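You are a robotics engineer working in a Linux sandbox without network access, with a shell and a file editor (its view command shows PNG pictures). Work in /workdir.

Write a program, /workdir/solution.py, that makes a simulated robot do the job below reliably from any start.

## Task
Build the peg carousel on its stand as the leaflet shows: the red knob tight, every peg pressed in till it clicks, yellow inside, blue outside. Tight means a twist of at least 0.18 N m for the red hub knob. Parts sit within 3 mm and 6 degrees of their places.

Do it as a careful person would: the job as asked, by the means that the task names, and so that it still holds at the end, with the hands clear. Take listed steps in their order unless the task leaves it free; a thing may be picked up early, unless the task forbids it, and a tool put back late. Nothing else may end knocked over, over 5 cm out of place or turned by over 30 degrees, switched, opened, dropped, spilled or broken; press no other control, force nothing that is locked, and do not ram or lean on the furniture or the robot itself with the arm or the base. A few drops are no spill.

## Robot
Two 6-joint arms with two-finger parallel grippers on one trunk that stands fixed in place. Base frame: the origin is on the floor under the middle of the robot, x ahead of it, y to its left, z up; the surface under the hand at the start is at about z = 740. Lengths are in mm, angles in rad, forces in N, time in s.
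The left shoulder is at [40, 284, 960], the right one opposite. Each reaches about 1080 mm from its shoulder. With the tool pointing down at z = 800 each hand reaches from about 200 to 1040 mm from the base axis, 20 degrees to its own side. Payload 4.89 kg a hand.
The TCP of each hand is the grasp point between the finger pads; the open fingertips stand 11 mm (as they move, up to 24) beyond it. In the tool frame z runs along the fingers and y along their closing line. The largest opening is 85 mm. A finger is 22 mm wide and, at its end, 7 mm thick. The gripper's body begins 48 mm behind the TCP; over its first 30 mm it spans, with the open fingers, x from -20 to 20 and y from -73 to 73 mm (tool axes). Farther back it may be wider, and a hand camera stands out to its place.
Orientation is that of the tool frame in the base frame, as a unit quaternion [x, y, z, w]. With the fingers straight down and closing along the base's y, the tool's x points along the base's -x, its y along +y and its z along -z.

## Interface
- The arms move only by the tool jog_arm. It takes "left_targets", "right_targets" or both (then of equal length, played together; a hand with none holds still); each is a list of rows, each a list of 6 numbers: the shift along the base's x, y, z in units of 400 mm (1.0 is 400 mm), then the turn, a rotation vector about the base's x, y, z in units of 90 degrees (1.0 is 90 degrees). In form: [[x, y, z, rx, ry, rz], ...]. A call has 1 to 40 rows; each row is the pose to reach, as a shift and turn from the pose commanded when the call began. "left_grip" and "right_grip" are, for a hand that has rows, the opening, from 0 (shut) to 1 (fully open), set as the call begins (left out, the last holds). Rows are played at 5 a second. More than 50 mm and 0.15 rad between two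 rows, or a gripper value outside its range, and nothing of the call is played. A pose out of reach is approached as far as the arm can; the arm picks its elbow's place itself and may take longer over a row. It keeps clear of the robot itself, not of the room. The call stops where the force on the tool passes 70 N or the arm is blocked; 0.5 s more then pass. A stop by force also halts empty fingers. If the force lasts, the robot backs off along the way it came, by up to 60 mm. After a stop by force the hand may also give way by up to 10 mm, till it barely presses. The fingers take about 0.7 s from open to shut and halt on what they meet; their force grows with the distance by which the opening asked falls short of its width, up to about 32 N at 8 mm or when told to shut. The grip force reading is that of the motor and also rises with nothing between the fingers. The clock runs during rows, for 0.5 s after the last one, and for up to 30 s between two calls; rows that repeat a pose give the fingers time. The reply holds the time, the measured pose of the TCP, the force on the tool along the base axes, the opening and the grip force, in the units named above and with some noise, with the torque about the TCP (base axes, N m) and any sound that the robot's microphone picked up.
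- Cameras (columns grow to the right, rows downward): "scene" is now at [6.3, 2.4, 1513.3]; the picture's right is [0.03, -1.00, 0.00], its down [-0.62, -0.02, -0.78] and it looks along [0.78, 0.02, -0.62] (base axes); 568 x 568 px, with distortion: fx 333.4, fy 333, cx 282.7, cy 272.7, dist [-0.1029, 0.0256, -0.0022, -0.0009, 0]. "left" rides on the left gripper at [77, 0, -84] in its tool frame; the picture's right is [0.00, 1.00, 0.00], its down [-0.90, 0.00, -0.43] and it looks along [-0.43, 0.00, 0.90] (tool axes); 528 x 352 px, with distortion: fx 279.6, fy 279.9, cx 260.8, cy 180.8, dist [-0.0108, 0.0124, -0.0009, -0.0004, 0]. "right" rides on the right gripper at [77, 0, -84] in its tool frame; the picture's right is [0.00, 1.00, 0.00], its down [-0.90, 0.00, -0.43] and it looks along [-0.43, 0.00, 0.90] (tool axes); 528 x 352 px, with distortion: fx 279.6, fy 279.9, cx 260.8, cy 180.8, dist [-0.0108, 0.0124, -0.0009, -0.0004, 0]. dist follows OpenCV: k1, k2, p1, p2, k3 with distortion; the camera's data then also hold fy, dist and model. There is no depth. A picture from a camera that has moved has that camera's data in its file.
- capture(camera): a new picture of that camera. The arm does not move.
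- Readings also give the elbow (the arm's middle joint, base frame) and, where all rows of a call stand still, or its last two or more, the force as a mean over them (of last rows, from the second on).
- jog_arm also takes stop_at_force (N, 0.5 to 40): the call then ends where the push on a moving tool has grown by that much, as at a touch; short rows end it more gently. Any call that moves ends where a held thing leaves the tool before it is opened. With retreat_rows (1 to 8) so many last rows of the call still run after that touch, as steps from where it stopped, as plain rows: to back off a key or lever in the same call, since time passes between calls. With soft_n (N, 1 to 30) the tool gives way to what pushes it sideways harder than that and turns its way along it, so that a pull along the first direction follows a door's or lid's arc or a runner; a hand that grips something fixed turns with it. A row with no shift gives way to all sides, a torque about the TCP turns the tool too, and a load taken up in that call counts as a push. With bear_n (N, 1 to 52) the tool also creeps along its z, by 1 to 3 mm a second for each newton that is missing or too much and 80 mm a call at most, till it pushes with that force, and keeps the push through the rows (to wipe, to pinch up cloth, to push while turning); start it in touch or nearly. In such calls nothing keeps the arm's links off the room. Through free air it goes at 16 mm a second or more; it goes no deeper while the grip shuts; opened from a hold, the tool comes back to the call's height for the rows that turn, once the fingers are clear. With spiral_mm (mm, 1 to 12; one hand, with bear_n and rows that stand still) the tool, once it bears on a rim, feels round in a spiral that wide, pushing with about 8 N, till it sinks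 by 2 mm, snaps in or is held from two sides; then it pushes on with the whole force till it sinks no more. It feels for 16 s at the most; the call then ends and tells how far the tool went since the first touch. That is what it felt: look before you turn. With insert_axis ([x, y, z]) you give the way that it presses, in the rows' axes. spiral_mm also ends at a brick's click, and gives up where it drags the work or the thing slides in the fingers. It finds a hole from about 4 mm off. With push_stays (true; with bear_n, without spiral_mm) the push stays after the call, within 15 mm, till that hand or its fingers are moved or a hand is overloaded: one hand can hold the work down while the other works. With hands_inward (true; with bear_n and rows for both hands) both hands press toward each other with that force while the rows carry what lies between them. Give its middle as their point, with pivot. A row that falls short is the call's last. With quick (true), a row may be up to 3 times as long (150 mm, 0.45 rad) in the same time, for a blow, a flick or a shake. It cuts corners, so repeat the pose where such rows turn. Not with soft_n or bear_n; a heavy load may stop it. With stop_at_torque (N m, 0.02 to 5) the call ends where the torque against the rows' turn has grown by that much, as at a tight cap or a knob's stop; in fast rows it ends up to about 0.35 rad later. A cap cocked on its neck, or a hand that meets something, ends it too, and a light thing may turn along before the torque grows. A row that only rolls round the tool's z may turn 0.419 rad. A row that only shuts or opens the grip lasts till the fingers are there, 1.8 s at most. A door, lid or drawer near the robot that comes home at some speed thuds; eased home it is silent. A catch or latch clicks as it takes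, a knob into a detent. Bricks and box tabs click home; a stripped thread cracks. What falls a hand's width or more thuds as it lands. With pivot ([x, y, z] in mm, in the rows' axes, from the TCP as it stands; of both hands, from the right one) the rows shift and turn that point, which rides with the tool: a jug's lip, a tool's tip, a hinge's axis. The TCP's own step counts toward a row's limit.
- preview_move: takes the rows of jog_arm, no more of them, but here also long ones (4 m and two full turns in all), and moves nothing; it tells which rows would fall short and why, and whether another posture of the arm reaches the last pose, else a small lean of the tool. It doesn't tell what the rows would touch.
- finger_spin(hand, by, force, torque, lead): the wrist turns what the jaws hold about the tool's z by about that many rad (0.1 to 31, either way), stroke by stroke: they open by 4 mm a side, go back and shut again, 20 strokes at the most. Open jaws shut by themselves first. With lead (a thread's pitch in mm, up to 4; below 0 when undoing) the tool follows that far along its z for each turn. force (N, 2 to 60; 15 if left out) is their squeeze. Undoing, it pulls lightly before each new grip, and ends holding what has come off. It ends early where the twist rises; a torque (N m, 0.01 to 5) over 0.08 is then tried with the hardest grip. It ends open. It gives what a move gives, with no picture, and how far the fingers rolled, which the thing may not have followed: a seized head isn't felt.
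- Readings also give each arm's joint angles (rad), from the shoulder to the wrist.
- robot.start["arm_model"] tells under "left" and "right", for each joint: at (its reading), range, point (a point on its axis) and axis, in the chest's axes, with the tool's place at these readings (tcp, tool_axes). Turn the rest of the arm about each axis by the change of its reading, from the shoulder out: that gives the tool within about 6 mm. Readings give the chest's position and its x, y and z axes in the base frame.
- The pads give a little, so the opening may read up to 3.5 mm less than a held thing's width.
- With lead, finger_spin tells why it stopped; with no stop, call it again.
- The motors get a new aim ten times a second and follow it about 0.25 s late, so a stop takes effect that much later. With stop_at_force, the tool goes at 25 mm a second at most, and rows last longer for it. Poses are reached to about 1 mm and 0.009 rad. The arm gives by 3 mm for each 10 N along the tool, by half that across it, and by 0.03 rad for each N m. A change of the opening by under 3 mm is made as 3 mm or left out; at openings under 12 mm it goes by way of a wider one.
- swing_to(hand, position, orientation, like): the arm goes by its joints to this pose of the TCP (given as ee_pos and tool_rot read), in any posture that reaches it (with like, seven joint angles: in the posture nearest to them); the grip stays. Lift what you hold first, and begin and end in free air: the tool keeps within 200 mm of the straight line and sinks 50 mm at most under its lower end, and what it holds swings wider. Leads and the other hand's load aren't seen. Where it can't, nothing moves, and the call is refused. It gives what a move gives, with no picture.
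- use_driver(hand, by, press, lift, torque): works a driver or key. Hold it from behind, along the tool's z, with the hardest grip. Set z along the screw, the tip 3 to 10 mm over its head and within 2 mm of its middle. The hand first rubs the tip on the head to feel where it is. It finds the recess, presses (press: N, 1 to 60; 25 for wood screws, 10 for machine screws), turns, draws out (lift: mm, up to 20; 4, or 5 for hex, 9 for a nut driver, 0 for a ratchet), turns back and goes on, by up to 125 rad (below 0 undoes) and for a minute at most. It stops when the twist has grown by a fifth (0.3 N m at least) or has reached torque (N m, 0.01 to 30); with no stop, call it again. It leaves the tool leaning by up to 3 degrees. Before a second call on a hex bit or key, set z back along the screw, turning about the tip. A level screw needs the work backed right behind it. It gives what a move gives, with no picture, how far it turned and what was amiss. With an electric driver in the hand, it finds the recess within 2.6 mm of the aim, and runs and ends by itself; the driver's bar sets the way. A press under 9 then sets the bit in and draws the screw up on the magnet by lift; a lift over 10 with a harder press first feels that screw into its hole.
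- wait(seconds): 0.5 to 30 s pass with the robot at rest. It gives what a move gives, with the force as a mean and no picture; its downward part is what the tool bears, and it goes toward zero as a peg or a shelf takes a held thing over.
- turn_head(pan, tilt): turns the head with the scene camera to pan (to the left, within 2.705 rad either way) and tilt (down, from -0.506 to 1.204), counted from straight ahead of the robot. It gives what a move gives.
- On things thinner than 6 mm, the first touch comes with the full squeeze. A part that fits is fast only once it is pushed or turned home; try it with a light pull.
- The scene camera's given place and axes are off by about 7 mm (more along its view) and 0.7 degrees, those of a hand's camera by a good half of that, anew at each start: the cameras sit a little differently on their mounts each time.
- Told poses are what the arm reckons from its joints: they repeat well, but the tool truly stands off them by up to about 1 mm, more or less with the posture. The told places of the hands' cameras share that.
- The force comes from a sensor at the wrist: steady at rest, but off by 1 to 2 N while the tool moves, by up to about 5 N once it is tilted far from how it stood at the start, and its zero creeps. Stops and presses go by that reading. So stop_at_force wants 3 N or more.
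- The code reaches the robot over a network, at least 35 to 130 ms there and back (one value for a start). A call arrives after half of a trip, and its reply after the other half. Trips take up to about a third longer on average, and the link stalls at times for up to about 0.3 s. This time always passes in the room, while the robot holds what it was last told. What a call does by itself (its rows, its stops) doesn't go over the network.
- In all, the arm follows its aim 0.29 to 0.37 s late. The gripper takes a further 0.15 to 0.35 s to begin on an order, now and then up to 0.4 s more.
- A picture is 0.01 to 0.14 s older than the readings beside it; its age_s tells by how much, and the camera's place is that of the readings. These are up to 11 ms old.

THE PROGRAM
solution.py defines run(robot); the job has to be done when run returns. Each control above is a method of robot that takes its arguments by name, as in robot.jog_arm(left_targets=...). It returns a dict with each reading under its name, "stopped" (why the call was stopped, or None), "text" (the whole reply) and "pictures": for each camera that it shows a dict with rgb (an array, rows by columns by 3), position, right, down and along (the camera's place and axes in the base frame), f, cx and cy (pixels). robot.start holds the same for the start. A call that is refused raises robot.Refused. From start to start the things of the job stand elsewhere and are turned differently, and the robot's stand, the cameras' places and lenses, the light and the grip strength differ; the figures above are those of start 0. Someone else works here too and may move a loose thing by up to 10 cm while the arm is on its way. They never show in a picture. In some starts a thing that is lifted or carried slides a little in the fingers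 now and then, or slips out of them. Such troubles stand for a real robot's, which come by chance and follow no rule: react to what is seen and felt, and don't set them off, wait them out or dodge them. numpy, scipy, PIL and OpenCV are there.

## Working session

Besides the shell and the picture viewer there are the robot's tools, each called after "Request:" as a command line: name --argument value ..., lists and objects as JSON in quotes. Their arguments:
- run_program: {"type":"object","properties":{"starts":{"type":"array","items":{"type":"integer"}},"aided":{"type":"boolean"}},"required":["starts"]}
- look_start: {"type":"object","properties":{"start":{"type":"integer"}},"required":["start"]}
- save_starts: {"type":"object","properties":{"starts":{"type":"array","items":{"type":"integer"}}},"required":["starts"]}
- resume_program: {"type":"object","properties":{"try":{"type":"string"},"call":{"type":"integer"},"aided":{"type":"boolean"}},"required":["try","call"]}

Start 0 reads:
t: 0.0
left_ee_pos: [517.4, 215.4, 1157.8]
left_tool_rot: [-0.001, 1.0, -0.001, 0.0]
left_wrist_force: [0.0, 0.0, 0.0]
left_torque: [0.0, 0.0, 0.0]
left_opening: 85.3
left_grasp_force: 0.1
left_joint angles: [0.15, -0.021, 0.0, 1.553, 1.534, 1.569, 0.15]
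left_elbow: [49.8, 413.9, 1385.0]
right_ee_pos: [645.7, -269.8, 1076.3]
right_tool_rot: [0.0, 1.0, 0.0, 0.0]
right_wrist_force: [0.0, 0.0, 0.0]
right_torque: [0.0, 0.0, 0.0]
right_opening: 85.3
right_grasp_force: 0.1
right_joint angles: [0.026, 0.241, 0.0, 1.47, 1.71, 1.571, 0.026]
right_elbow: [160.9, -410.1, 1373.1]
chest position: [0.1, -0.1, 960.2]
chest axes: [[1.0, 0.0004, 0.0], [-0.0004, 1.0, 0.0], [0.0, 0.0, 1.0]]
head pan, tilt: [0.026, 0.674]
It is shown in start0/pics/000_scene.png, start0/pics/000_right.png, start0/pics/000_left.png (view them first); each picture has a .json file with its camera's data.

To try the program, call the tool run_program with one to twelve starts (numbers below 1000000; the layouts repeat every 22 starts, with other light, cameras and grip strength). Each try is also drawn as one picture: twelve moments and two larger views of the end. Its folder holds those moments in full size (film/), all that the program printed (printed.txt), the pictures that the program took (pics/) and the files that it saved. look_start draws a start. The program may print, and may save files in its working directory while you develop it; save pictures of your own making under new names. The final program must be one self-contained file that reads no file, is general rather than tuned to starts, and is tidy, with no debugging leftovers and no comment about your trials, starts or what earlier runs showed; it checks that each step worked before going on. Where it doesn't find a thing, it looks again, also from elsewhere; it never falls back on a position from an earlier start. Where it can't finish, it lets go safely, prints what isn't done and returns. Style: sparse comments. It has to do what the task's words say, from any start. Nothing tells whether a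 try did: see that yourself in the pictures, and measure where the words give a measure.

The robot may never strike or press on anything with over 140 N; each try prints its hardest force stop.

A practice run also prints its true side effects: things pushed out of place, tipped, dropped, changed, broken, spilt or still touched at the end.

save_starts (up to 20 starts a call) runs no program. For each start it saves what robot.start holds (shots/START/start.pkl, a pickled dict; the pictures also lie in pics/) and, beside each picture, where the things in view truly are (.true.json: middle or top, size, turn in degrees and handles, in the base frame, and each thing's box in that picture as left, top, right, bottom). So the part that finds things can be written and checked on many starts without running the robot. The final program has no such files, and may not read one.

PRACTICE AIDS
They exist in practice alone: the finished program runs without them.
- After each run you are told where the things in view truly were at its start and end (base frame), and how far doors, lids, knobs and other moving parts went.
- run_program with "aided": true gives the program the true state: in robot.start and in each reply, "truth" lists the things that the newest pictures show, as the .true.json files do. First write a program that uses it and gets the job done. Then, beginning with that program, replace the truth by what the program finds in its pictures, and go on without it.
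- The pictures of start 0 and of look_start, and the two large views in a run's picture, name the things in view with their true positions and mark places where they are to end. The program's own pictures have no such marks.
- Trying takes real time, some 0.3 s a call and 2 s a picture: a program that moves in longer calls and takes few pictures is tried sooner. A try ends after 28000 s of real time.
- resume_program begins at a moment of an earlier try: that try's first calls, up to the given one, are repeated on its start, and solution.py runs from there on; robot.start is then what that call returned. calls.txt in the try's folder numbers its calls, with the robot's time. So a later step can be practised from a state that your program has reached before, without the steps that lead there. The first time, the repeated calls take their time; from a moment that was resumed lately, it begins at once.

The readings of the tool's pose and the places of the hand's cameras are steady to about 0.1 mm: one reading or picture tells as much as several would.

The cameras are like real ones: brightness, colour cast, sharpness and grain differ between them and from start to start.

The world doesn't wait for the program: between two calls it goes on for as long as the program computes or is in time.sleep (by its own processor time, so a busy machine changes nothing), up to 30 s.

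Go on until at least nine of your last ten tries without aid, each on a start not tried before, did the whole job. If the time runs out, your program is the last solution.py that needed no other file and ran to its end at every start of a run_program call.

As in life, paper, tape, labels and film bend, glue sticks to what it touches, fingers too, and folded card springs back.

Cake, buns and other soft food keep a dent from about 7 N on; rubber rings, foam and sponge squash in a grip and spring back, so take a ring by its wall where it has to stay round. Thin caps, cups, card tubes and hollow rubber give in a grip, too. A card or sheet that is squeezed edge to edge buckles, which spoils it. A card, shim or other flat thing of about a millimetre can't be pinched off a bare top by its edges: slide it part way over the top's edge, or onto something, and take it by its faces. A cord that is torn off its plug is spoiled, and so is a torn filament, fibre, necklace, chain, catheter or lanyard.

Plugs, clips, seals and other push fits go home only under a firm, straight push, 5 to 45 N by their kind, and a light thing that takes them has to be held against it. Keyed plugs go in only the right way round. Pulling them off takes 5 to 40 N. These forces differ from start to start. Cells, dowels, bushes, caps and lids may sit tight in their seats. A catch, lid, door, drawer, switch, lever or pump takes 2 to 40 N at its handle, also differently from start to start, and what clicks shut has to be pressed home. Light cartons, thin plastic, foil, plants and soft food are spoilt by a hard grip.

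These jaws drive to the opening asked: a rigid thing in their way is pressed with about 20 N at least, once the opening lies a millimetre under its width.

```bash
cd /workdir; ls -laR . | head -50; cat start0/pics/*.json; nproc; python3 -c "import cv2, scipy, numpy; print(cv2.__version__, scipy.__version__, numpy.__version__)"
```

```text
.:
total 16
drwxr-xr-x  4 agent agent 4096 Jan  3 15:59 .
drwxr-xr-x 22 root  root  4096 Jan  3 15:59 ..
drwxr-xr-x  2 agent agent 4096 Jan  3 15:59 pics
drwxr-xr-x  3 agent agent 4096 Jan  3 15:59 start0

./pics:
total 8
drwxr-xr-x 2 agent agent 4096 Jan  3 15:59 .
drwxr-xr-x 4 agent agent 4096 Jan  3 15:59 ..

./start0:
total 12
drwxr-xr-x 3 agent agent 4096 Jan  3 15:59 .
drwxr-xr-x 4 agent agent 4096 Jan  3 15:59 ..
drwxr-xr-x 2 agent agent 4096 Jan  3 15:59 pics

./start0/pics:
total 1024
drwxr-xr-x 2 agent agent   4096 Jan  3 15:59 .
drwxr-xr-x 3 agent agent   4096 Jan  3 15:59 ..
-rw-r--r-- 1 agent agent    275 Jan  1  1970 000_left.json
-rw-r--r-- 1 agent agent 263764 Jan  1  1970 000_left.png
-rw-r--r-- 1 agent agent    276 Jan  1  1970 000_right.json
-rw-r--r-- 1 agent agent 248924 Jan  1  1970 000_right.png
-rw-r--r-- 1 agent agent    272 Jan  1  1970 000_scene.json
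-rw-r--r-- 1 agent agent 511683 Jan  1  1970 000_scene.png
{"position": [440.2, 216.5, 1241.6], "right": [-0.0005, 1.0, -0.0021], "down": [0.9025, 0.0014, 0.4308], "along": [0.4308, -0.0017, -0.9025], "f": 279.6, "cx": 260.8, "cy": 180.8, "fy": 279.9, "dist": [-0.0108, 0.0124, -0.0009, -0.0004, 0], "model": "radial", "age_s": 0.093}{"position": [567.8, -270.7, 1160.6], "right": [-0.0004, 1.0, -0.0003], "down": [0.9026, 0.0004, 0.4305], "along": [0.4305, -0.0002, -0.9026], "f": 279.6, "cx": 260.8, "cy": 180.8, "fy": 279.9, "dist": [-0.0108, 0.0124, -0.0009, -0.0004, 0], "model": "radial", "age_s": 0.099}{"position": [6.3, 2.4, 1513.3], "right": [0.0265, -0.9996, 0.0], "down": [-0.6236, -0.0165, -0.7816], "along": [0.7813, 0.0207, -0.6238], "f": 333.4, "cx": 282.7, "cy": 272.7, "fy": 333.0, "dist": [-0.1029, 0.0256, -0.0022, -0.0009, 0], "model": "radial", "age_s": 0.108}2
4.12.0 1.16.1 2.3.5
```

View /workdir/start0/pics/000_scene.png

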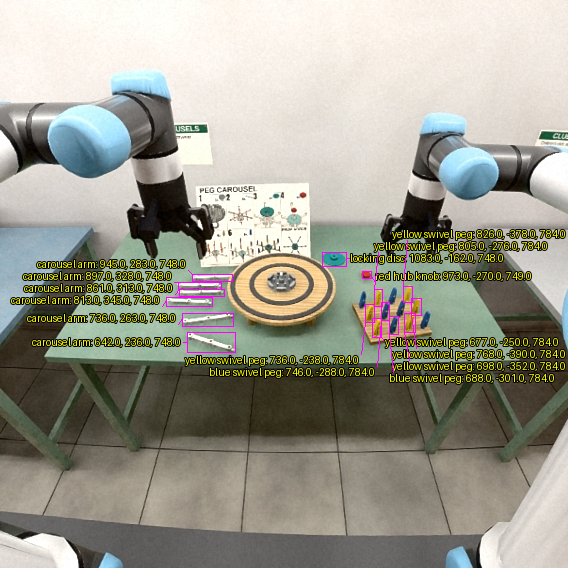

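View /workdir/start0/pics/000_right.png

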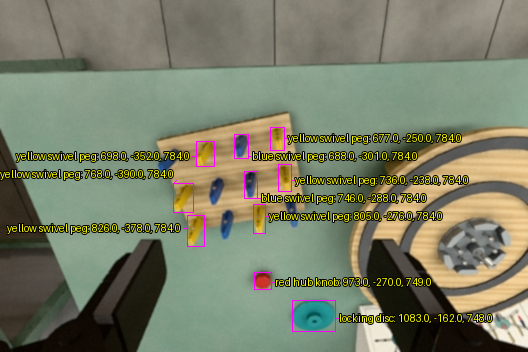

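View /workdir/start0/pics/000_left.png

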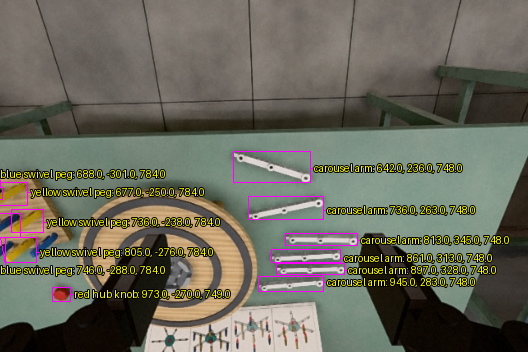

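Request:
save_starts --starts '[0,1,2,3,4,5,6,7,8,9,10,11,12,13,14,15,16,17,18,19]'

```text
shots/0: start.pkl, pics/000_scene.true.json, pics/000_right.true.json, pics/000_left.true.json
shots/1: start.pkl, pics/000_scene.true.json, pics/000_right.true.json, pics/000_left.true.json
shots/2: start.pkl, pics/000_scene.true.json, pics/000_right.true.json, pics/000_left.true.json
shots/3: start.pkl, pics/000_scene.true.json, pics/000_right.true.json, pics/000_left.true.json
shots/4: start.pkl, pics/000_scene.true.json, pics/000_right.true.json, pics/000_left.true.json
shots/5: start.pkl, pics/000_scene.true.json, pics/000_right.true.json, pics/000_left.true.json
shots/6: start.pkl, pics/000_scene.true.json, pics/000_right.true.json, pics/000_left.true.json
shots/7: start.pkl, pics/000_scene.true.json, pics/000_right.true.json, pics/000_left.true.json
shots/8: start.pkl, pics/000_scene.true.json, pics/000_right.true.json, pics/000_left.true.json
shots/9: start.pkl, pics/000_scene.true.json, pics/000_right.true.json, pics/000_left.true.json
shots/10: start.pkl, pics/000_scene.true.json, pics/000_right.true.json, pics/000_left.true.json
shots/11: start.pkl, pics/000_scene.true.json, pics/000_right.true.json, pics/000_left.true.json
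shots/12: start.pkl, pics/000_scene.true.json, pics/000_right.true.json, pics/000_left.true.json
shots/13: start.pkl, pics/000_scene.true.json, pics/000_right.true.json, pics/000_left.true.json
shots/14: start.pkl, pics/000_scene.true.json, pics/000_right.true.json, pics/000_left.true.json
shots/15: start.pkl, pics/000_scene.true.json, pics/000_right.true.json, pics/000_left.true.json
shots/16: start.pkl, pics/000_scene.true.json, pics/000_right.true.json, pics/000_left.true.json
shots/17: start.pkl, pics/000_scene.true.json, pics/000_right.true.json, pics/000_left.true.json
shots/18: start.pkl, pics/000_scene.true.json, pics/000_right.true.json, pics/000_left.true.json
shots/19: start.pkl, pics/000_scene.true.json, pics/000_right.true.json, pics/000_left.true.json
```

Request:
look_start --start 1

```text
t: 0.0
left_ee_pos: [554.3, 83.5, 1079.6]
left_tool_rot: [0.0, 1.0, 0.0, 0.001]
left_wrist_force: [0.0, 0.0, 0.0]
left_torque: [0.0, 0.0, 0.0]
left_opening: 85.2
left_grasp_force: 0.1
left_joint angles: [0.372, 0.223, 0.0, 1.482, 1.707, 1.571, 0.372]
left_elbow: [145.1, 379.0, 1374.0]
right_ee_pos: [517.6, -499.1, 1082.8]
right_tool_rot: [0.0, 1.0, 0.0, 0.0]
right_wrist_force: [0.0, 0.0, 0.0]
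right_torque: [0.0, 0.0, 0.0]
right_opening: 85.2
right_grasp_force: 0.0
right_joint angles: [-0.464, -0.101, 0.0, 1.82, 1.717, 1.571, -0.464]
right_elbow: [25.0, -394.9, 1383.1]
chest position: [0.1, 0.1, 960.0]
chest axes: [[1.0, 0.0004, 0.0], [-0.0004, 1.0, 0.0], [0.0, 0.0, 1.0]]
head pan, tilt: [-0.199, 0.553]
pictures: runs/002_start1/pics/000_scene.png, runs/002_start1/pics/000_right.png, runs/002_start1/pics/000_left.png
```

```bash
cd /workdir; ls shots/0 shots/0/pics; python3 -c "
import json
d=json.load(open('shots/0/pics/000_scene.true.json'))
print(json.dumps(d)[:9000])
"; python3 -c "
import pickle
d=pickle.load(open('shots/0/start.pkl','rb'))
for k,v in d.items():
    if k!='pictures': print(k, v)
    else:
        for c in v: print(c, {a:(b if a!='rgb' else b.shape) for a,b in v[c].items()})
"
```

```text
shots/0:
pics
start.pkl

shots/0/pics:
000_left.json
000_left.png
000_left.true.json
000_right.json
000_right.png
000_right.true.json
000_scene.json
000_scene.png
000_scene.true.json
{"time_s": 0.0, "things": [{"name": "carousel arm", "centre": [642.0, 236.0, 748.0], "size": [156.0, 17.0, 16.0], "yaw": -109.0, "tilt": 0, "foot_top_z": [740.0, 756.0], "box": [187, 332, 235, 352]}, {"name": "carousel arm", "centre": [736.0, 263.0, 748.0], "size": [156.0, 17.0, 16.0], "yaw": -76.0, "tilt": 0, "foot_top_z": [740.0, 756.0], "box": [182, 313, 233, 326]}, {"name": "carousel arm", "centre": [813.0, 345.0, 748.0], "size": [156.0, 17.0, 16.0], "yaw": -92.0, "tilt": 0, "foot_top_z": [740.0, 756.0], "box": [166, 297, 212, 306]}, {"name": "carousel arm", "centre": [861.0, 313.0, 748.0], "size": [156.0, 17.0, 16.0], "yaw": -86.0, "tilt": 0, "foot_top_z": [740.0, 756.0], "box": [179, 289, 224, 296]}, {"name": "carousel arm", "centre": [897.0, 328.0, 748.0], "size": [156.0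, 17.0, 16.0], "yaw": -89.0, "tilt": 0, "foot_top_z": [740.0, 756.0], "box": [178, 282, 221, 289]}, {"name": "carousel arm", "centre": [945.0, 283.0, 748.0], "size": [156.0, 17.0, 16.0], "yaw": -84.0, "tilt": 0, "foot_top_z": [740.0, 756.0], "box": [192, 274, 232, 281]}, {"name": "locking disc", "centre": [1083.0, -162.0, 748.0], "size": [92.0, 92.0, 16.0], "yaw": -100.0, "tilt": 0, "foot_top_z": [740.0, 756.0], "box": [322, 252, 346, 266]}, {"name": "red hub knob", "centre": [973.0, -270.0, 749.0], "size": [33.0, 33.0, 18.0], "yaw": -81.0, "tilt": 0, "foot_top_z": [740.0, 758.0], "box": [362, 271, 371, 278]}, {"name": "yellow swivel peg", "centre": [677.0, -250.0, 784.0], "size": [17.0, 13.0, 76.0], "yaw": -78.0, "tilt": 0, "foot_top_z": [746.0, 822.0], "box": [372, 318, 381, 337]}, {"name": "yellow swivel peg", "centre": [768.0, -390.0, 784.0], "size": [17.0, 13.0, 76.0], "yaw": -78.0, "tilt": 0, "foot_top_z": [746.0, 822.0], "box": [411, 298, 421, 315]}, {"name": "yellow swivel peg", "centre": [805.0, -276.0, 784.0], "size": [17.0, 13.0, 76.0], "yaw": -78.0, "tilt": 0, "foot_top_z": [746.0, 822.0], "box": [374, 289, 382, 306]}, {"name": "yellow swivel peg", "centre": [698.0, -352.0, 784.0], "size": [17.0, 13.0, 76.0], "yaw": -78.0, "tilt": 0, "foot_top_z": [746.0, 822.0], "box": [404, 313, 415, 332]}, {"name": "yellow swivel peg", "centre": [736.0, -238.0, 784.0], "size": [17.0, 13.0, 76.0], "yaw": -78.0, "tilt": 0, "foot_top_z": [746.0, 822.0], "box": [365, 304, 374, 322]}, {"name": "yellow swivel peg", "centre": [826.0, -378.0, 784.0], "size": [17.0, 13.0, 76.0], "yaw": -78.0, "tilt": 0, "foot_top_z": [746.0, 822.0], "box": [403, 286, 412, 302]}, {"name": "blue swivel peg", "centre": [746.0, -288.0, 784.0], "size": [17.0, 13.0, 76.0], "yaw": -78.0, "tilt": 0, "foot_top_z":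 [746.0, 822.0], "box": [381, 302, 389, 320]}, {"name": "blue swivel peg", "centre": [688.0, -301.0, 784.0], "size": [17.0, 13.0, 76.0], "yaw": -78.0, "tilt": 0, "foot_top_z": [746.0, 822.0], "box": [389, 316, 398, 334]}]}
stopped None
text t: 0.0
left_ee_pos: [517.4, 215.4, 1157.8]
left_tool_rot: [-0.001, 1.0, -0.001, 0.0]
left_wrist_force: [0.0, 0.0, 0.0]
left_torque: [0.0, 0.0, 0.0]
left_opening: 85.3
left_grasp_force: 0.1
left_joint angles: [0.15, -0.021, 0.0, 1.553, 1.534, 1.569, 0.15]
left_elbow: [49.8, 413.9, 1385.0]
right_ee_pos: [645.7, -269.8, 1076.3]
right_tool_rot: [0.0, 1.0, 0.0, 0.0]
right_wrist_force: [0.0, 0.0, 0.0]
right_torque: [0.0, 0.0, 0.0]
right_opening: 85.3
right_grasp_force: 0.1
right_joint angles: [0.026, 0.241, 0.0, 1.47, 1.71, 1.571, 0.026]
right_elbow: [160.9, -410.1, 1373.1]
chest position: [0.1, -0.1, 960.2]
chest axes: [[1.0, 0.0004, 0.0], [-0.0004, 1.0, 0.0], [0.0, 0.0, 1.0]]
head pan, tilt: [0.026, 0.674]
t 0.0
left_ee_pos [517.4, 215.4, 1157.8]
left_tool_rot [-0.001, 1.0, -0.001, 0.0]
left_wrist_force [0.0, 0.0, 0.0]
left_torque [0.0, 0.0, 0.0]
left_opening 85.3
left_grasp_force 0.1
left_joint angles [0.15, -0.021, 0.0, 1.553, 1.534, 1.569, 0.15]
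left_elbow [49.8, 413.9, 1385.0]
right_ee_pos [645.7, -269.8, 1076.3]
right_tool_rot [0.0, 1.0, 0.0, 0.0]
right_wrist_force [0.0, 0.0, 0.0]
right_torque [0.0, 0.0, 0.0]
right_opening 85.3
right_grasp_force 0.1
right_joint angles [0.026, 0.241, 0.0, 1.47, 1.71, 1.571, 0.026]
right_elbow [160.9, -410.1, 1373.1]
chest position [0.1, -0.1, 960.2]
chest axes [[1.0, 0.0004, 0.0], [-0.0004, 1.0, 0.0], [0.0, 0.0, 1.0]]
head pan, tilt [0.026, 0.674]
scene {'position': array([   6.3,    2.4, 1513.3]), 'right': array([ 0.0265, -0.9996,  0.    ]), 'down': array([-0.6236, -0.0165, -0.7816]), 'along': array([ 0.7813,  0.0207, -0.6238]), 'f': 333.4, 'cx': 282.7, 'cy': 272.7, 'fy': 333.0, 'dist': array([-0.1029,  0.0256, -0.0022, -0.0009,  0.    ]), 'model': 'radial', 'age_s': 0.108, 'rgb': (568, 568, 3)}
right {'position': array([ 567.8, -270.7, 1160.6]), 'right': array([-4.e-04,  1.e+00, -3.e-04]), 'down': array([9.026e-01, 4.000e-04, 4.305e-01]), 'along': array([ 4.305e-01, -2.000e-04, -9.026e-01]), 'f': 279.6, 'cx': 260.8, 'cy': 180.8, 'fy': 279.9, 'dist': array([-0.0108,  0.0124, -0.0009, -0.0004,  0.    ]), 'model': 'radial', 'age_s': 0.099, 'rgb': (352, 528, 3)}
left {'position': array([ 440.2,  216.5, 1241.6]), 'right': array([-5.0e-04,  1.0e+00, -2.1e-03]), 'down': array([0.9025, 0.0014, 0.4308]), 'along': array([ 0.4308, -0.0017, -0.9025]), 'f': 279.6, 'cx': 260.8, 'cy': 180.8, 'fy': 279.9, 'dist': array([-0.0108,  0.0124, -0.0009, -0.0004,  0.    ]), 'model': 'radial', 'age_s': 0.093, 'rgb': (352, 528, 3)}
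arm_model {'left': {'at': [0.14957, -0.02129, 0.0, 1.55387, 1.53345, 1.56992, 0.15027], 'range': [[-2.96706, 2.96706], [-1.65806, 1.95477], [0.0, 0.0], [0.03491, 2.86234], [-1.15192, 4.76475], [-2.96706, 2.96706], [-3.05433, 3.05433]], 'point': [[60.0, 420.0, 0.0], [39.4, 283.5, 0.0], [39.4, 283.5, 0.0], [50.1, 414.4, 424.9], [437.4, 356.0, 439.9], [418.5, 230.5, 439.9], [517.4, 215.5, 339.9]], 'axis': [[0.0, 0.0, -1.0], [0.149, 0.9888, 0.0], [0.0, 0.0, 0.0], [0.149, 0.9888, 0.0], [-0.149, -0.9888, 0.0], [0.9888, -0.149, 0.0008], [-0.0007, 0.001, 1.0]], 'slides': [False, False, False, False, False, False, False], 'tcp': [517.5, 215.3, 197.9], 'tool_axes': [[-1.0, -0.0007, -0.0007], [-0.0007, 1.0, -0.001], [0.0007, -0.001, -1.0]]}, 'right': {'at': [0.02705, 0.24051, 0.0, 1.46957, 1.71025, 1.57027, 0.02653], 'range': [[-2.96706, 2.96706], [-1.65806, 1.95477], [0.0, 0.0], [0.03491, 2.86234], [-1.15192, 4.76475], [-2.96706, 2.96706], [-3.05433, 3.05433]], 'point': [[60.0, -420.0, 0.0], [56.3, -282.1, 0.0], [56.3, -282.1, 0.0], [161.0, -410.3, 412.8], [549.0, -399.8, 358.4], [545.6, -272.8, 358.4], [645.6, -270.1, 258.4]], 'axis': [[0.0, 0.0, 1.0], [-0.027, 0.9996, 0.0], [0.0, 0.0, 0.0], [-0.027, 0.9996, 0.0], [0.027, -0.9996, 0.0], [-0.9996, -0.027, -0.0002], [0.0002, 0.0006, -1.0]], 'slides': [False, False, False, False, False, False, False], 'tcp': [645.6, -270.0, 116.4], 'tool_axes': [[-1.0, -0.0005, -0.0002], [-0.0005, 1.0, 0.0006], [0.0002, 0.0006, -1.0]]}}
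```

View /workdir/runs/002_start1/pics/000_scene.png

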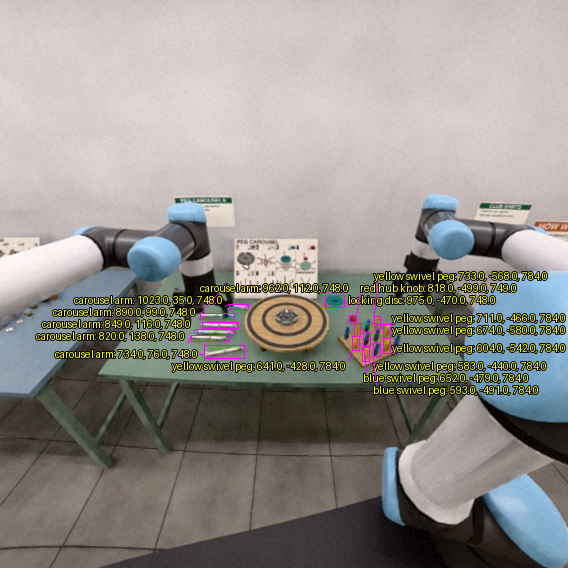

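```bash
cd /workdir; python3 -c "
import json,pickle,numpy as np,cv2
ims=[]
for s in range(20):
    d=pickle.load(open(f'shots/{s}/start.pkl','rb'))
    th={}
    for c in ['scene','left','right']:
        for t in json.load(open(f'shots/{s}/pics/000_{c}.true.json'))['things']:
            th[(t['name'],tuple(t['centre']))]=t
    print('start',s,d['left_ee_pos'],d['right_ee_pos'],d['head pan, tilt'] if 'head pan, tilt' in d else '')
    names=sorted(set(k[0] for k in th))
    for n in names:
        L=[t for k,t in th.items() if k[0]==n]
        if 'peg' in n:
            c=np.array([t['centre'] for t in L]); print('  ',n,len(L),c.min(0),c.max(0),L[0]['size'],set(t['yaw'] for t in L))
        else: print('  ',n,[(t['centre'],t['yaw']) for t in L],L[0]['size'])
    ims.append(d['pictures']['scene']['rgb'][...,::-1])
for k in range(2):
    sub=ims[k*10:k*10+10]
    sub=[cv2.resize(i[130:470],None,fx=1,fy=1) for i in sub]+[np.zeros((340,568,3),np.uint8)]*2
    cv2.imwrite(f'/tmp/m{k}.png',np.vstack([np.hstack(sub[i*3:i*3+3]) for i in range(4)]))
"
```

```text
start 0 [517.4, 215.4, 1157.8] [645.7, -269.8, 1076.3] [0.026, 0.674]
   blue swivel peg 2 [ 688. -301.  784.] [ 746. -288.  784.] [17.0, 13.0, 76.0] {-78.0}
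   carousel arm [([642.0, 236.0, 748.0], -109.0), ([736.0, 263.0, 748.0], -76.0), ([813.0, 345.0, 748.0], -92.0), ([861.0, 313.0, 748.0], -86.0), ([897.0, 328.0, 748.0], -89.0), ([945.0, 283.0, 748.0], -84.0)] [156.0, 17.0, 16.0]
   locking disc [([1083.0, -162.0, 748.0], -100.0)] [92.0, 92.0, 16.0]
   red hub knob [([973.0, -270.0, 749.0], -81.0)] [33.0, 33.0, 18.0]
   yellow swivel peg 6 [ 677. -390.  784.] [ 826. -238.  784.] [17.0, 13.0, 76.0] {-78.0}
start 1 [554.3, 83.5, 1079.6] [517.6, -499.1, 1082.8] [-0.199, 0.553]
   blue swivel peg 2 [ 593. -491.  784.] [ 652. -479.  784.] [17.0, 13.0, 76.0] {-78.0}
   carousel arm [([734.0, 76.0, 748.0], -85.0), ([820.0, 138.0, 748.0], -103.0), ([849.0, 116.0, 748.0], -102.0), ([890.0, 99.0, 748.0], -102.0), ([1023.0, 35.0, 748.0], -115.0), ([962.0, 112.0, 748.0], -97.0)] [156.0, 17.0, 16.0]
   locking disc [([975.0, -470.0, 748.0], -79.0)] [92.0, 92.0, 16.0]
   red hub knob [([818.0, -499.0, 749.0], -85.0)] [33.0, 33.0, 18.0]
   yellow swivel peg 6 [ 583. -580.  784.] [ 733. -428.  784.] [17.0, 13.0, 76.0] {-78.0}
start 2 [505.9, 241.4, 1113.3] [550.8, -104.5, 1096.9] [0.11, 0.756]
   blue swivel peg 2 [ 726. -136.  784.] [ 786. -134.  784.] [17.0, 13.0, 76.0] {-88.0}
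   carousel arm [([592.0, 419.0, 748.0], -79.0), ([673.0, 410.0, 748.0], -62.0), ([733.0, 463.0, 748.0], -82.0), ([769.0, 477.0, 748.0], -81.0), ([837.0, 399.0, 748.0], -73.0), ([871.0, 461.0, 748.0], -80.0)] [156.0, 17.0, 16.0]
   locking disc [([1024.0, -47.0, 748.0], -54.0)] [92.0, 92.0, 16.0]
   red hub knob [([1051.0, -196.0, 749.0], -109.0)] [33.0, 33.0, 18.0]
   yellow swivel peg 6 [ 724. -238.  784.] [849. -82. 784.] [17.0, 13.0, 76.0] {-88.0}
start 3 [628.2, 250.4, 1119.7] [563.1, -301.9, 1066.4] [-0.162, 0.614]
   blue swivel peg 2 [ 675. -307.  784.] [ 724. -272.  784.] [17.0, 13.0, 76.0] {-55.0}
   carousel arm [([675.0, 180.0, 748.0], -128.0), ([776.0, 236.0, 748.0], -100.0), ([830.0, 253.0, 748.0], -90.0), ([874.0, 259.0, 748.0], -94.0), ([920.0, 307.0, 748.0], -96.0), ([1041.0, 225.0, 748.0], -102.0)] [156.0, 17.0, 16.0]
   locking disc [([970.0, -241.0, 748.0], -107.0)] [92.0, 92.0, 16.0]
   red hub knob [([1000.0, -347.0, 749.0], -115.0)] [33.0, 33.0, 18.0]
   yellow swivel peg 6 [ 645. -357.  784.] [ 833. -230.  784.] [17.0, 13.0, 76.0] {-55.0}
start 4 [510.1, 231.8, 1121.0] [592.5, -191.3, 1095.9] [-0.026, 0.93]
   blue swivel peg 2 [ 728. -262.  784.] [ 783. -236.  784.] [17.0, 13.0, 76.0] {-65.0}
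   carousel arm [([666.0, 363.0, 748.0], -60.0), ([738.0, 396.0, 748.0], -90.0), ([790.0, 421.0, 748.0], -85.0), ([835.0, 415.0, 748.0], -79.0), ([878.0, 406.0, 748.0], -83.0), ([916.0, 397.0, 748.0], -83.0)] [156.0, 17.0, 16.0]
   locking disc [([983.0, -151.0, 748.0], -87.0)] [92.0, 92.0, 16.0]
   red hub knob [([1074.0, -173.0, 749.0], -104.0)] [33.0, 33.0, 18.0]
   yellow swivel peg 6 [ 706. -330.  784.] [ 881. -189.  784.] [17.0, 13.0, 76.0] {-65.0}
start 5 [597.8, 356.6, 1141.1] [417.6, -565.2, 1163.2] 
   blue swivel peg 2 [ 792. -134.  784.] [ 850. -122.  784.] [17.0, 13.0, 76.0] {-102.0}
   carousel arm [([594.0, 396.0, 748.0], -68.0), ([661.0, 415.0, 748.0], -58.0), ([719.0, 464.0, 748.0], -84.0), ([778.0, 469.0, 748.0], -79.0), ([924.0, 466.0, 748.0], -56.0), ([822.0, 533.0, 748.0], -60.0)] [156.0, 17.0, 16.0]
   locking disc [([997.0, 14.0, 748.0], -75.0)] [92.0, 92.0, 16.0]
   red hub knob [([1061.0, -83.0, 749.0], -69.0)] [33.0, 33.0, 18.0]
   yellow swivel peg 6 [ 781. -248.  784.] [909. -71. 784.] [17.0, 13.0, 76.0] {-102.0}
start 6 [513.1, 225.6, 1163.8] [579.6, -281.7, 1064.6] [-0.019, 0.745]
   blue swivel peg 2 [ 674. -302.  784.] [ 733. -291.  784.] [17.0, 13.0, 76.0] {-80.0}
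   carousel arm [([650.0, 196.0, 748.0], -76.0), ([750.0, 266.0, 748.0], -93.0), ([805.0, 290.0, 748.0], -88.0), ([852.0, 320.0, 748.0], -87.0), ([986.0, 289.0, 748.0], -83.0), ([898.0, 272.0, 748.0], -87.0)] [156.0, 17.0, 16.0]
   locking disc [([1035.0, -210.0, 748.0], -117.0)] [92.0, 92.0, 16.0]
   red hub knob [([1047.0, -341.0, 749.0], -105.0)] [33.0, 33.0, 18.0]
   yellow swivel peg 6 [ 665. -394.  784.] [ 811. -240.  784.] [17.0, 13.0, 76.0] {-80.0}
start 7 [504.3, 244.1, 1145.3] [629.3, -180.6, 1063.2] [0.152, 0.576]
   blue swivel peg 2 [ 715. -225.  784.] [ 766. -194.  784.] [17.0, 13.0, 76.0] {-59.0}
   carousel arm [([705.0, 321.0, 748.0], -77.0), ([757.0, 344.0, 748.0], -85.0), ([800.0, 295.0, 748.0], -89.0), ([848.0, 395.0, 748.0], -84.0), ([1004.0, 261.0, 748.0], -81.0), ([920.0, 412.0, 748.0], -77.0)] [156.0, 17.0, 16.0]
   locking disc [([994.0, -163.0, 748.0], -76.0)] [92.0, 92.0, 16.0]
   red hub knob [([955.0, -317.0, 749.0], -88.0)] [33.0, 33.0, 18.0]
   yellow swivel peg 6 [ 688. -282.  784.] [ 872. -149.  784.] [17.0, 13.0, 76.0] {-59.0}
start 8 [350.1, 519.2, 1161.6] [469.7, 64.3, 1137.4] [0.466, 0.75]
   blue swivel peg 2 [802. 140. 784.] [849. 177. 784.] [17.0, 13.0, 76.0] {-52.0}
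   carousel arm [([460.0, 513.0, 748.0], -56.0), ([484.0, 642.0, 748.0], -27.0), ([542.0, 696.0, 748.0], -57.0), ([568.0, 731.0, 748.0], -57.0), ([715.0, 732.0, 748.0], -55.0), ([671.0, 699.0, 748.0], -44.0)] [156.0, 17.0, 16.0]
   locking disc [([924.0, 391.0, 748.0], -30.0)] [92.0, 92.0, 16.0]
   red hub knob [([965.0, 266.0, 749.0], -37.0)] [33.0, 33.0, 18.0]
   yellow swivel peg 6 [770.  95. 784.] [961. 218. 784.] [17.0, 13.0, 76.0] {-52.0}
start 9 [473.6, 33.0, 1166.2] [453.2, -329.3, 1149.8] 
   blue swivel peg 3 [ 620. -501.  784.] [ 749. -467.  784.] [17.0, 13.0, 76.0] {-74.0}
   carousel arm [([743.0, 102.0, 748.0], -123.0), ([826.0, 125.0, 748.0], -90.0), ([887.0, 110.0, 748.0], -104.0), ([924.0, 107.0, 748.0], -103.0), ([948.0, 37.0, 748.0], -104.0), ([1013.0, 59.0, 748.0], -112.0)] [156.0, 17.0, 16.0]
   locking disc [([899.0, -418.0, 748.0], -120.0)] [92.0, 92.0, 16.0]
   red hub knob [([839.0, -563.0, 749.0], -95.0)] [33.0, 33.0, 18.0]
   yellow swivel peg 5 [ 605. -568.  784.] [ 735. -417.  784.] [17.0, 13.0, 76.0] {-74.0}
start 10 [617.3, 278.3, 1062.9] [528.2, -188.1, 1101.1] [0.007, 0.686]
   blue swivel peg 2 [ 670. -205.  784.] [ 729. -191.  784.] [17.0, 13.0, 76.0] {-77.0}
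   carousel arm [([715.0, 285.0, 748.0], -80.0), ([769.0, 300.0, 748.0], -86.0), ([804.0, 277.0, 748.0], -87.0), ([841.0, 386.0, 748.0], -80.0), ([900.0, 400.0, 748.0], -85.0), ([949.0, 321.0, 748.0], -88.0)] [156.0, 17.0, 16.0]
   locking disc [([1078.0, -180.0, 748.0], -77.0)] [92.0, 92.0, 16.0]
   red hub knob [([933.0, -258.0, 749.0], -75.0)] [33.0, 33.0, 18.0]
   yellow swivel peg 6 [ 659. -293.  784.] [ 810. -141.  784.] [17.0, 13.0, 76.0] {-77.0}
start 11 [526.4, 190.7, 1076.2] [657.9, -336.5, 1103.3] 
   blue swivel peg 2 [ 672. -263.  784.] [ 727. -240.  784.] [17.0, 13.0, 76.0] {-68.0}
   carousel arm [([671.0, 234.0, 748.0], -125.0), ([776.0, 277.0, 748.0], -86.0), ([814.0, 343.0, 748.0], -89.0), ([853.0, 276.0, 748.0], -91.0), ([900.0, 335.0, 748.0], -85.0), ([946.0, 301.0, 748.0], -93.0)] [156.0, 17.0, 16.0]
   locking disc [([1035.0, -219.0, 748.0], -83.0)] [92.0, 92.0, 16.0]
   red hub knob [([956.0, -344.0, 749.0], -112.0)] [33.0, 33.0, 18.0]
   yellow swivel peg 6 [ 652. -336.  784.] [ 822. -192.  784.] [17.0, 13.0, 76.0] {-68.0}
start 12 [563.7, 255.5, 1140.7] [518.4, -214.9, 1056.8] 
   blue swivel peg 2 [ 733. -218.  784.] [ 790. -199.  784.] [17.0, 13.0, 76.0] {-71.0}
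   carousel arm [([714.0, 370.0, 748.0], -94.0), ([780.0, 333.0, 748.0], -85.0), ([818.0, 366.0, 748.0], -89.0), ([858.0, 356.0, 748.0], -89.0), ([1007.0, 269.0, 748.0], -74.0), ([925.0, 413.0, 748.0], -77.0)] [156.0, 17.0, 16.0]
   locking disc [([1050.0, -172.0, 748.0], -55.0)] [92.0, 92.0, 16.0]
   red hub knob [([946.0, -287.0, 749.0], -87.0)] [33.0, 33.0, 18.0]
   yellow swivel peg 6 [ 717. -298.  784.] [ 880. -150.  784.] [17.0, 13.0, 76.0] {-71.0}
start 13 [546.7, 344.4, 1067.6] [524.6, -198.2, 1145.2] 
   blue swivel peg 2 [ 735. -155.  784.] [ 793. -140.  784.] [17.0, 13.0, 76.0] {-76.0}
   carousel arm [([650.0, 433.0, 748.0], -97.0), ([707.0, 433.0, 748.0], -79.0), ([760.0, 359.0, 748.0], -82.0), ([800.0, 470.0, 748.0], -93.0), ([855.0, 446.0, 748.0], -79.0), ([902.0, 449.0, 748.0], -79.0)] [156.0, 17.0, 16.0]
   locking disc [([963.0, -131.0, 748.0], -74.0)] [92.0, 92.0, 16.0]
   red hub knob [([1077.0, -151.0, 749.0], -86.0)] [33.0, 33.0, 18.0]
   yellow swivel peg 6 [ 722. -241.  784.] [877. -90. 784.] [17.0, 13.0, 76.0] {-76.0}
start 14 [469.0, 69.7, 1127.7] [587.8, -362.3, 1088.4] 
   blue swivel peg 2 [ 622. -358.  784.] [ 676. -333.  784.] [17.0, 13.0, 76.0] {-114.0}
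   carousel arm [([680.0, 94.0, 748.0], -103.0), ([815.0, 125.0, 748.0], -94.0), ([862.0, 124.0, 748.0], -100.0), ([930.0, 185.0, 748.0], -99.0), ([961.0, 124.0, 748.0], -99.0), ([1042.0, 146.0, 748.0], -100.0)] [156.0, 17.0, 16.0]
   locking disc [([905.0, -426.0, 748.0], -68.0)] [92.0, 92.0, 16.0]
   red hub knob [([788.0, -527.0, 749.0], -86.0)] [33.0, 33.0, 18.0]
   yellow swivel peg 6 [ 600. -477.  784.] [ 731. -286.  784.] [17.0, 13.0, 76.0] {-114.0}
start 15 [540.0, 149.6, 1125.0] [547.1, -332.7, 1068.9] [-0.047, 0.834]
   blue swivel peg 2 [ 719. -348.  784.] [ 770. -316.  784.] [17.0, 13.0, 76.0] {-122.0}
   carousel arm [([710.0, 215.0, 748.0], -114.0), ([786.0, 323.0, 748.0], -95.0), ([833.0, 266.0, 748.0], -94.0), ([874.0, 273.0, 748.0], -91.0), ([923.0, 272.0, 748.0], -88.0), ([1029.0, 267.0, 748.0], -67.0)] [156.0, 17.0, 16.0]
   locking disc [([977.0, -215.0, 748.0], -66.0)] [92.0, 92.0, 16.0]
   red hub knob [([1010.0, -348.0, 749.0], -93.0)] [33.0, 33.0, 18.0]
   yellow swivel peg 6 [ 691. -468.  784.] [ 820. -272.  784.] [17.0, 13.0, 76.0] {-122.0}
start 16 [382.8, -62.7, 1125.5] [297.0, -771.0, 1088.2] [-0.463, 0.752]
   blue swivel peg 2 [ 480. -583.  784.] [ 523. -541.  784.] [17.0, 13.0, 76.0] {-135.0}
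   carousel arm [([711.0, -73.0, 748.0], -112.0), ([756.0, -182.0, 748.0], -97.0), ([862.0, -148.0, 748.0], -119.0), ([903.0, -166.0, 748.0], -124.0), ([944.0, -181.0, 748.0], -124.0), ([937.0, -289.0, 748.0], -113.0)] [156.0, 17.0, 16.0]
   locking disc [([704.0, -711.0, 748.0], -119.0)] [92.0, 92.0, 16.0]
   red hub knob [([598.0, -755.0, 749.0], -110.0)] [33.0, 33.0, 18.0]
   yellow swivel peg 6 [ 444. -699.  784.] [ 566. -504.  784.] [17.0, 13.0, 76.0] {-135.0}
start 17 [549.7, 109.1, 1057.8] [495.1, -375.8, 1109.0] 
   blue swivel peg 2 [ 606. -451.  784.] [ 663. -433.  784.] [17.0, 13.0, 76.0] {-107.0}
   carousel arm [([722.0, 167.0, 748.0], -111.0), ([820.0, 168.0, 748.0], -95.0), ([859.0, 124.0, 748.0], -102.0), ([924.0, 147.0, 748.0], -103.0), ([955.0, 124.0, 748.0], -102.0), ([1010.0, -13.0, 748.0], -86.0)] [156.0, 17.0, 16.0]
   locking disc [([888.0, -406.0, 748.0], -71.0)] [92.0, 92.0, 16.0]
   red hub knob [([863.0, -524.0, 749.0], -78.0)] [33.0, 33.0, 18.0]
   yellow swivel peg 6 [ 591. -568.  784.] [ 721. -383.  784.] [17.0, 13.0, 76.0] {-107.0}
start 18 [642.9, 205.5, 1077.9] [669.1, -332.4, 1072.8] [-0.168, 0.878]
   blue swivel peg 2 [ 702. -329.  784.] [ 756. -302.  784.] [17.0, 13.0, 76.0] {-117.0}
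   carousel arm [([746.0, 215.0, 748.0], -62.0), ([830.0, 246.0, 748.0], -98.0), ([872.0, 240.0, 748.0], -94.0), ([919.0, 270.0, 748.0], -97.0), ([1042.0, 165.0, 748.0], -85.0), ([971.0, 209.0, 748.0], -96.0)] [156.0, 17.0, 16.0]
   locking disc [([945.0, -270.0, 748.0], -81.0)] [92.0, 92.0, 16.0]
   red hub knob [([919.0, -415.0, 749.0], -134.0)] [33.0, 33.0, 18.0]
   yellow swivel peg 6 [ 679. -449.  784.] [ 809. -256.  784.] [17.0, 13.0, 76.0] {-117.0}
start 19 [516.0, 220.6, 1099.9] [523.9, -197.3, 1102.9] [-0.07, 0.642]
   blue swivel peg 2 [ 707. -289.  784.] [ 767. -281.  784.] [17.0, 13.0, 76.0] {-82.0}
   carousel arm [([629.0, 302.0, 748.0], -113.0), ([738.0, 251.0, 748.0], -86.0), ([784.0, 319.0, 748.0], -89.0), ([832.0, 332.0, 748.0], -91.0), ([873.0, 349.0, 748.0], -86.0), ([929.0, 375.0, 748.0], -97.0)] [156.0, 17.0, 16.0]
   locking disc [([1001.0, -198.0, 748.0], -101.0)] [92.0, 92.0, 16.0]
   red hub knob [([1054.0, -312.0, 749.0], -78.0)] [33.0, 33.0, 18.0]
   yellow swivel peg 6 [ 700. -383.  784.] [ 841. -229.  784.] [17.0, 13.0, 76.0] {-82.0}
```

View /tmp/m0.png

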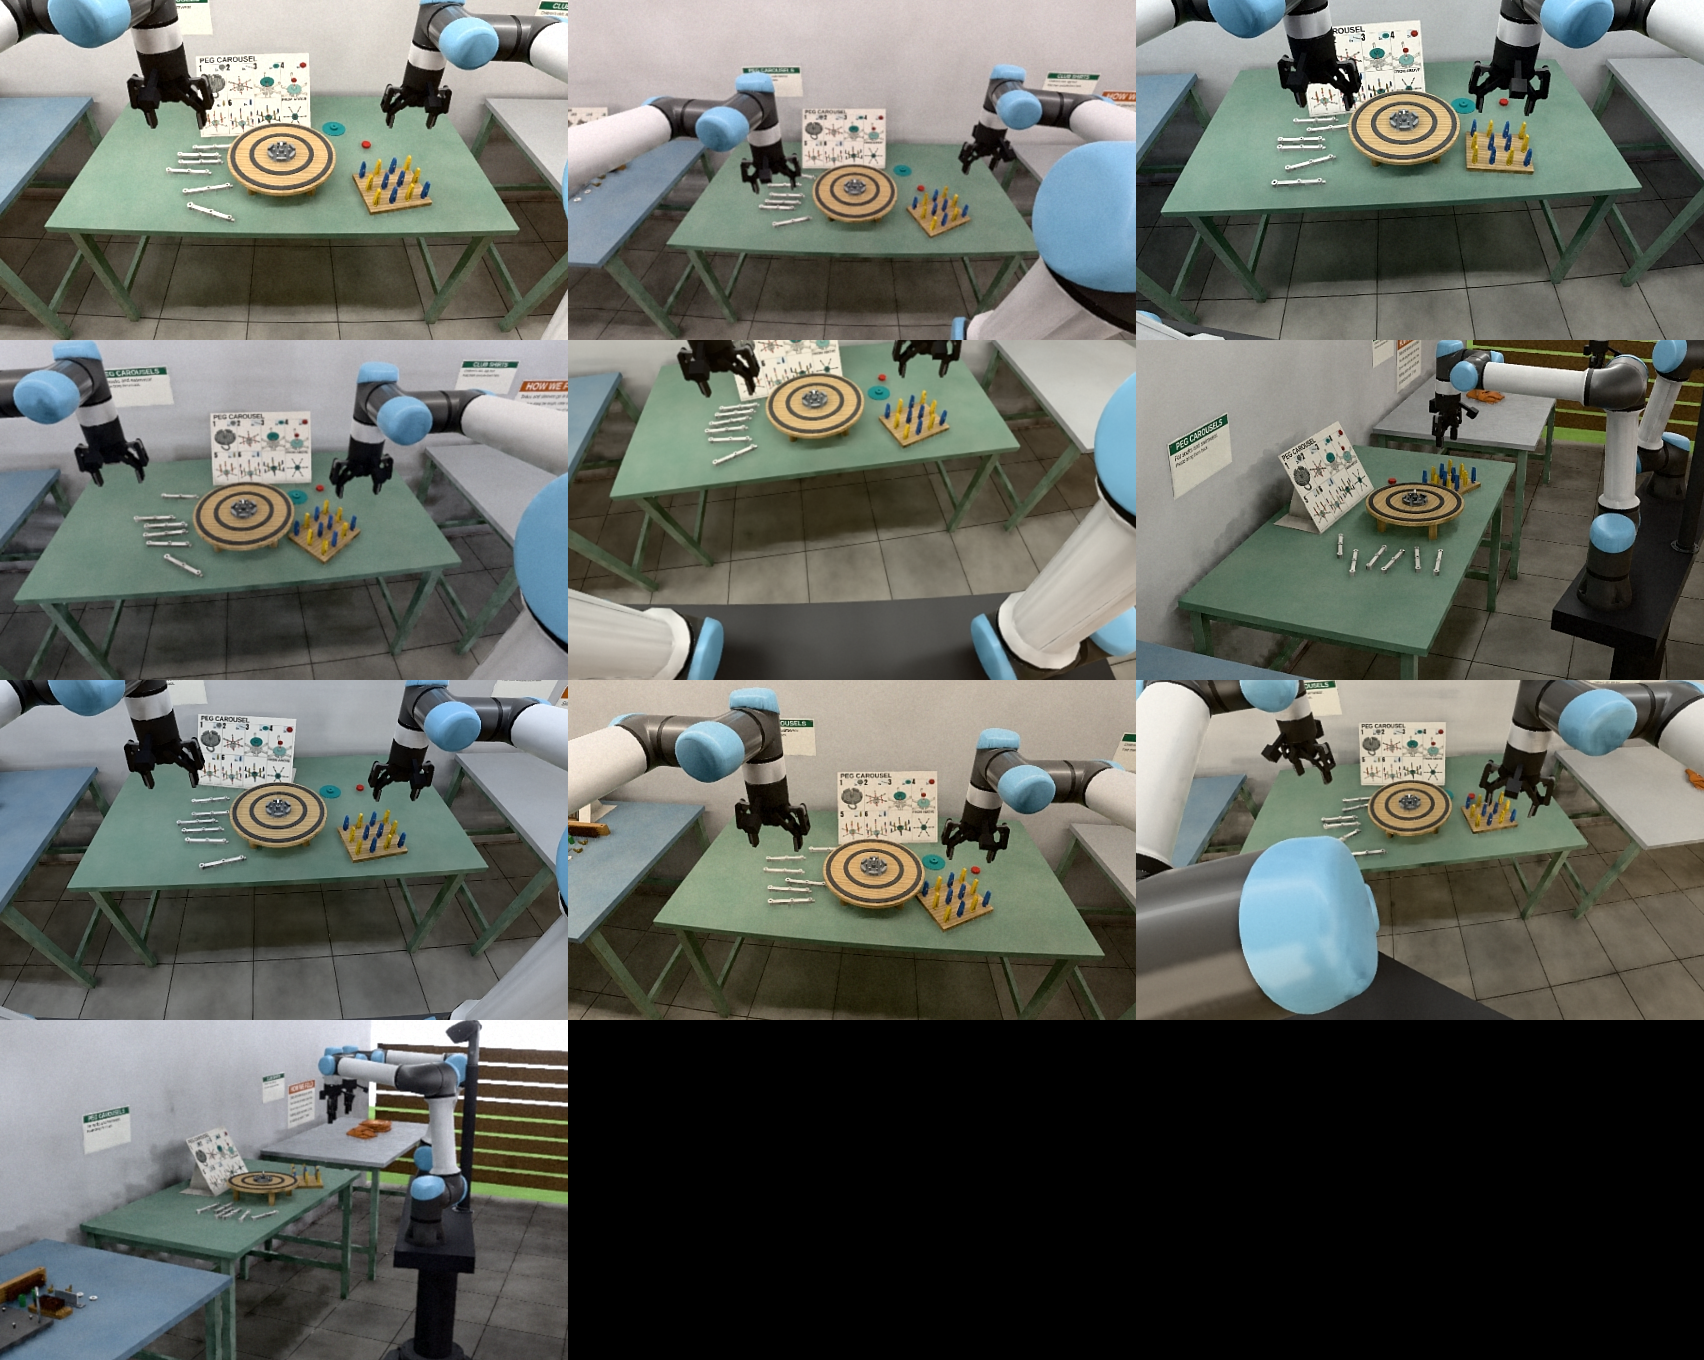

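```bash
mkdir -p /workdir/dev; cd /workdir; cat > dev/base.py <<'EOF'
import numpy as np, cv2, pickle
from scipy.spatial.transform import Rotation as Rot
DOWN = np.diag([-1.0, 1.0, -1.0])
def rz(a): return Rot.from_rotvec([0,0,a]).as_matrix()
def rv(v): return Rot.from_rotvec(v).as_matrix()
class Hand:
    def __init__(s, robot, side):
        s.robot, s.side = robot, side
        s.take(robot.start); s.p, s.R = s.mp.copy(), s.mR.copy()
    def take(s, r):
        s.r = r
        s.mp = np.array(r[s.side+'_ee_pos'], float); s.mR = Rot.from_quat(r[s.side+'_tool_rot']).as_matrix()
    def rows(s, p, R, step=45, astep=0.14):
        d = np.asarray(p,float)-s.p; w = Rot.from_matrix(R@s.R.T).as_rotvec()
        n = max(1,int(np.ceil(max(np.linalg.norm(d)/step, np.linalg.norm(w)/astep))))
        return [list(np.r_[d*k/n/400, w*k/n/(np.pi/2)]) for k in range(1,n+1)]
    def go(s, p, R=None, grip=None, step=45, hold=0, **kw):
        R = s.R if R is None else R
        rows = s.rows(p,R,step); rows += [rows[-1]]*hold
        a = {s.side+'_targets': rows}
        if grip is not None: a[s.side+'_grip'] = grip/85
        r = s.robot.jog_arm(**a, **kw); s.take(r)
        if r['stopped'] or np.linalg.norm(s.mp-p)>4 or 'bear_n' in kw:
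            print('go', s.side, np.round(p,1), '->', s.mp, r['stopped'])
            s.p, s.R = s.mp.copy(), s.mR.copy()
        else: s.p, s.R = np.array(p,float), R
        return r
    def look(s, name):
        r = s.robot.capture(camera=s.side)
        pic = r['pictures'][s.side]
        pickle.dump(dict(pic=pic, r={k:v for k,v in r.items() if k!='pictures'}), open(name+'.pkl','wb'))
        return pic
EOF
cat > dev/e1.py <<'EOF'
def run(robot):
    L, R = Hand(robot,'left'), Hand(robot,'right')
    print(robot.start.get('truth'))
    r = L.go([800,110,1040], rv([0,-0.5,0])@DOWN); print(r['text'], r.keys(), r['pictures'].keys())
    L.look('a1')
    L.go([930,90,980], rv([0,-0.5,0])@DOWN); L.look('a2')
    L.go([990,130,960], rv([0,-0.5,0])@DOWN); L.look('a3')
    L.go([990,10,960], rv([0,-0.5,0])@DOWN); L.look('a4')
    L.go([820,15,960], DOWN); L.look('a5')
    L.go([830,15,880], DOWN); L.look('a6')
    L.go([830,15,880], rv([0,-0.3,0])@DOWN); L.look('a7')
    L.go([736,263,900], DOWN); L.look('a8')
    L.go([720,263,790], DOWN); L.look('a9')
    L.go([600,263,1000], DOWN)
    R.go([740,-300,920], DOWN); R.look('b1')
    R.go([640,-250,860], rv([0,-0.5,0])@DOWN); R.look('b2')
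    R.go([800,-250,950], rv([0,-0.5,0])@DOWN)
    R.go([960,-270,820], rv([0,-0.5,0])@DOWN); R.look('b3')
    R.go([1050,-170,820], rv([0,-0.7,0])@DOWN); R.look('b4')
    print(R.r['text'])
EOF
cat dev/base.py dev/e1.py > solution.py
python3 -c "
import pickle,numpy as np,cv2
d=pickle.load(open('shots/0/start.pkl','rb'))
p=d['pictures']['scene']
def ray(p,u,v):
    K=np.array([[p['f'],0,p['cx']],[0,p['fy'],p['cy']],[0,0,1]])
    x=cv2.undistortPoints(np.array([[[u,v]]],float),K,np.array(p['dist']))[0,0]
    return x[0]*p['right']+x[1]*p['down']+p['along']
for u,v,z in [(282,284,800),(282,284,780),(200,266,740),(310,266,740)]:
    r=ray(p,u,v); print(p['position']+r*(z-p['position'][2])/r[2])
"
```

```text
[839.97017309  26.79135906 800.        ]
[863.34519547  27.4752609  780.        ]
[1007.40078866  346.23099414  740.        ]
[1018.6133949   -75.03511525  740.        ]
```

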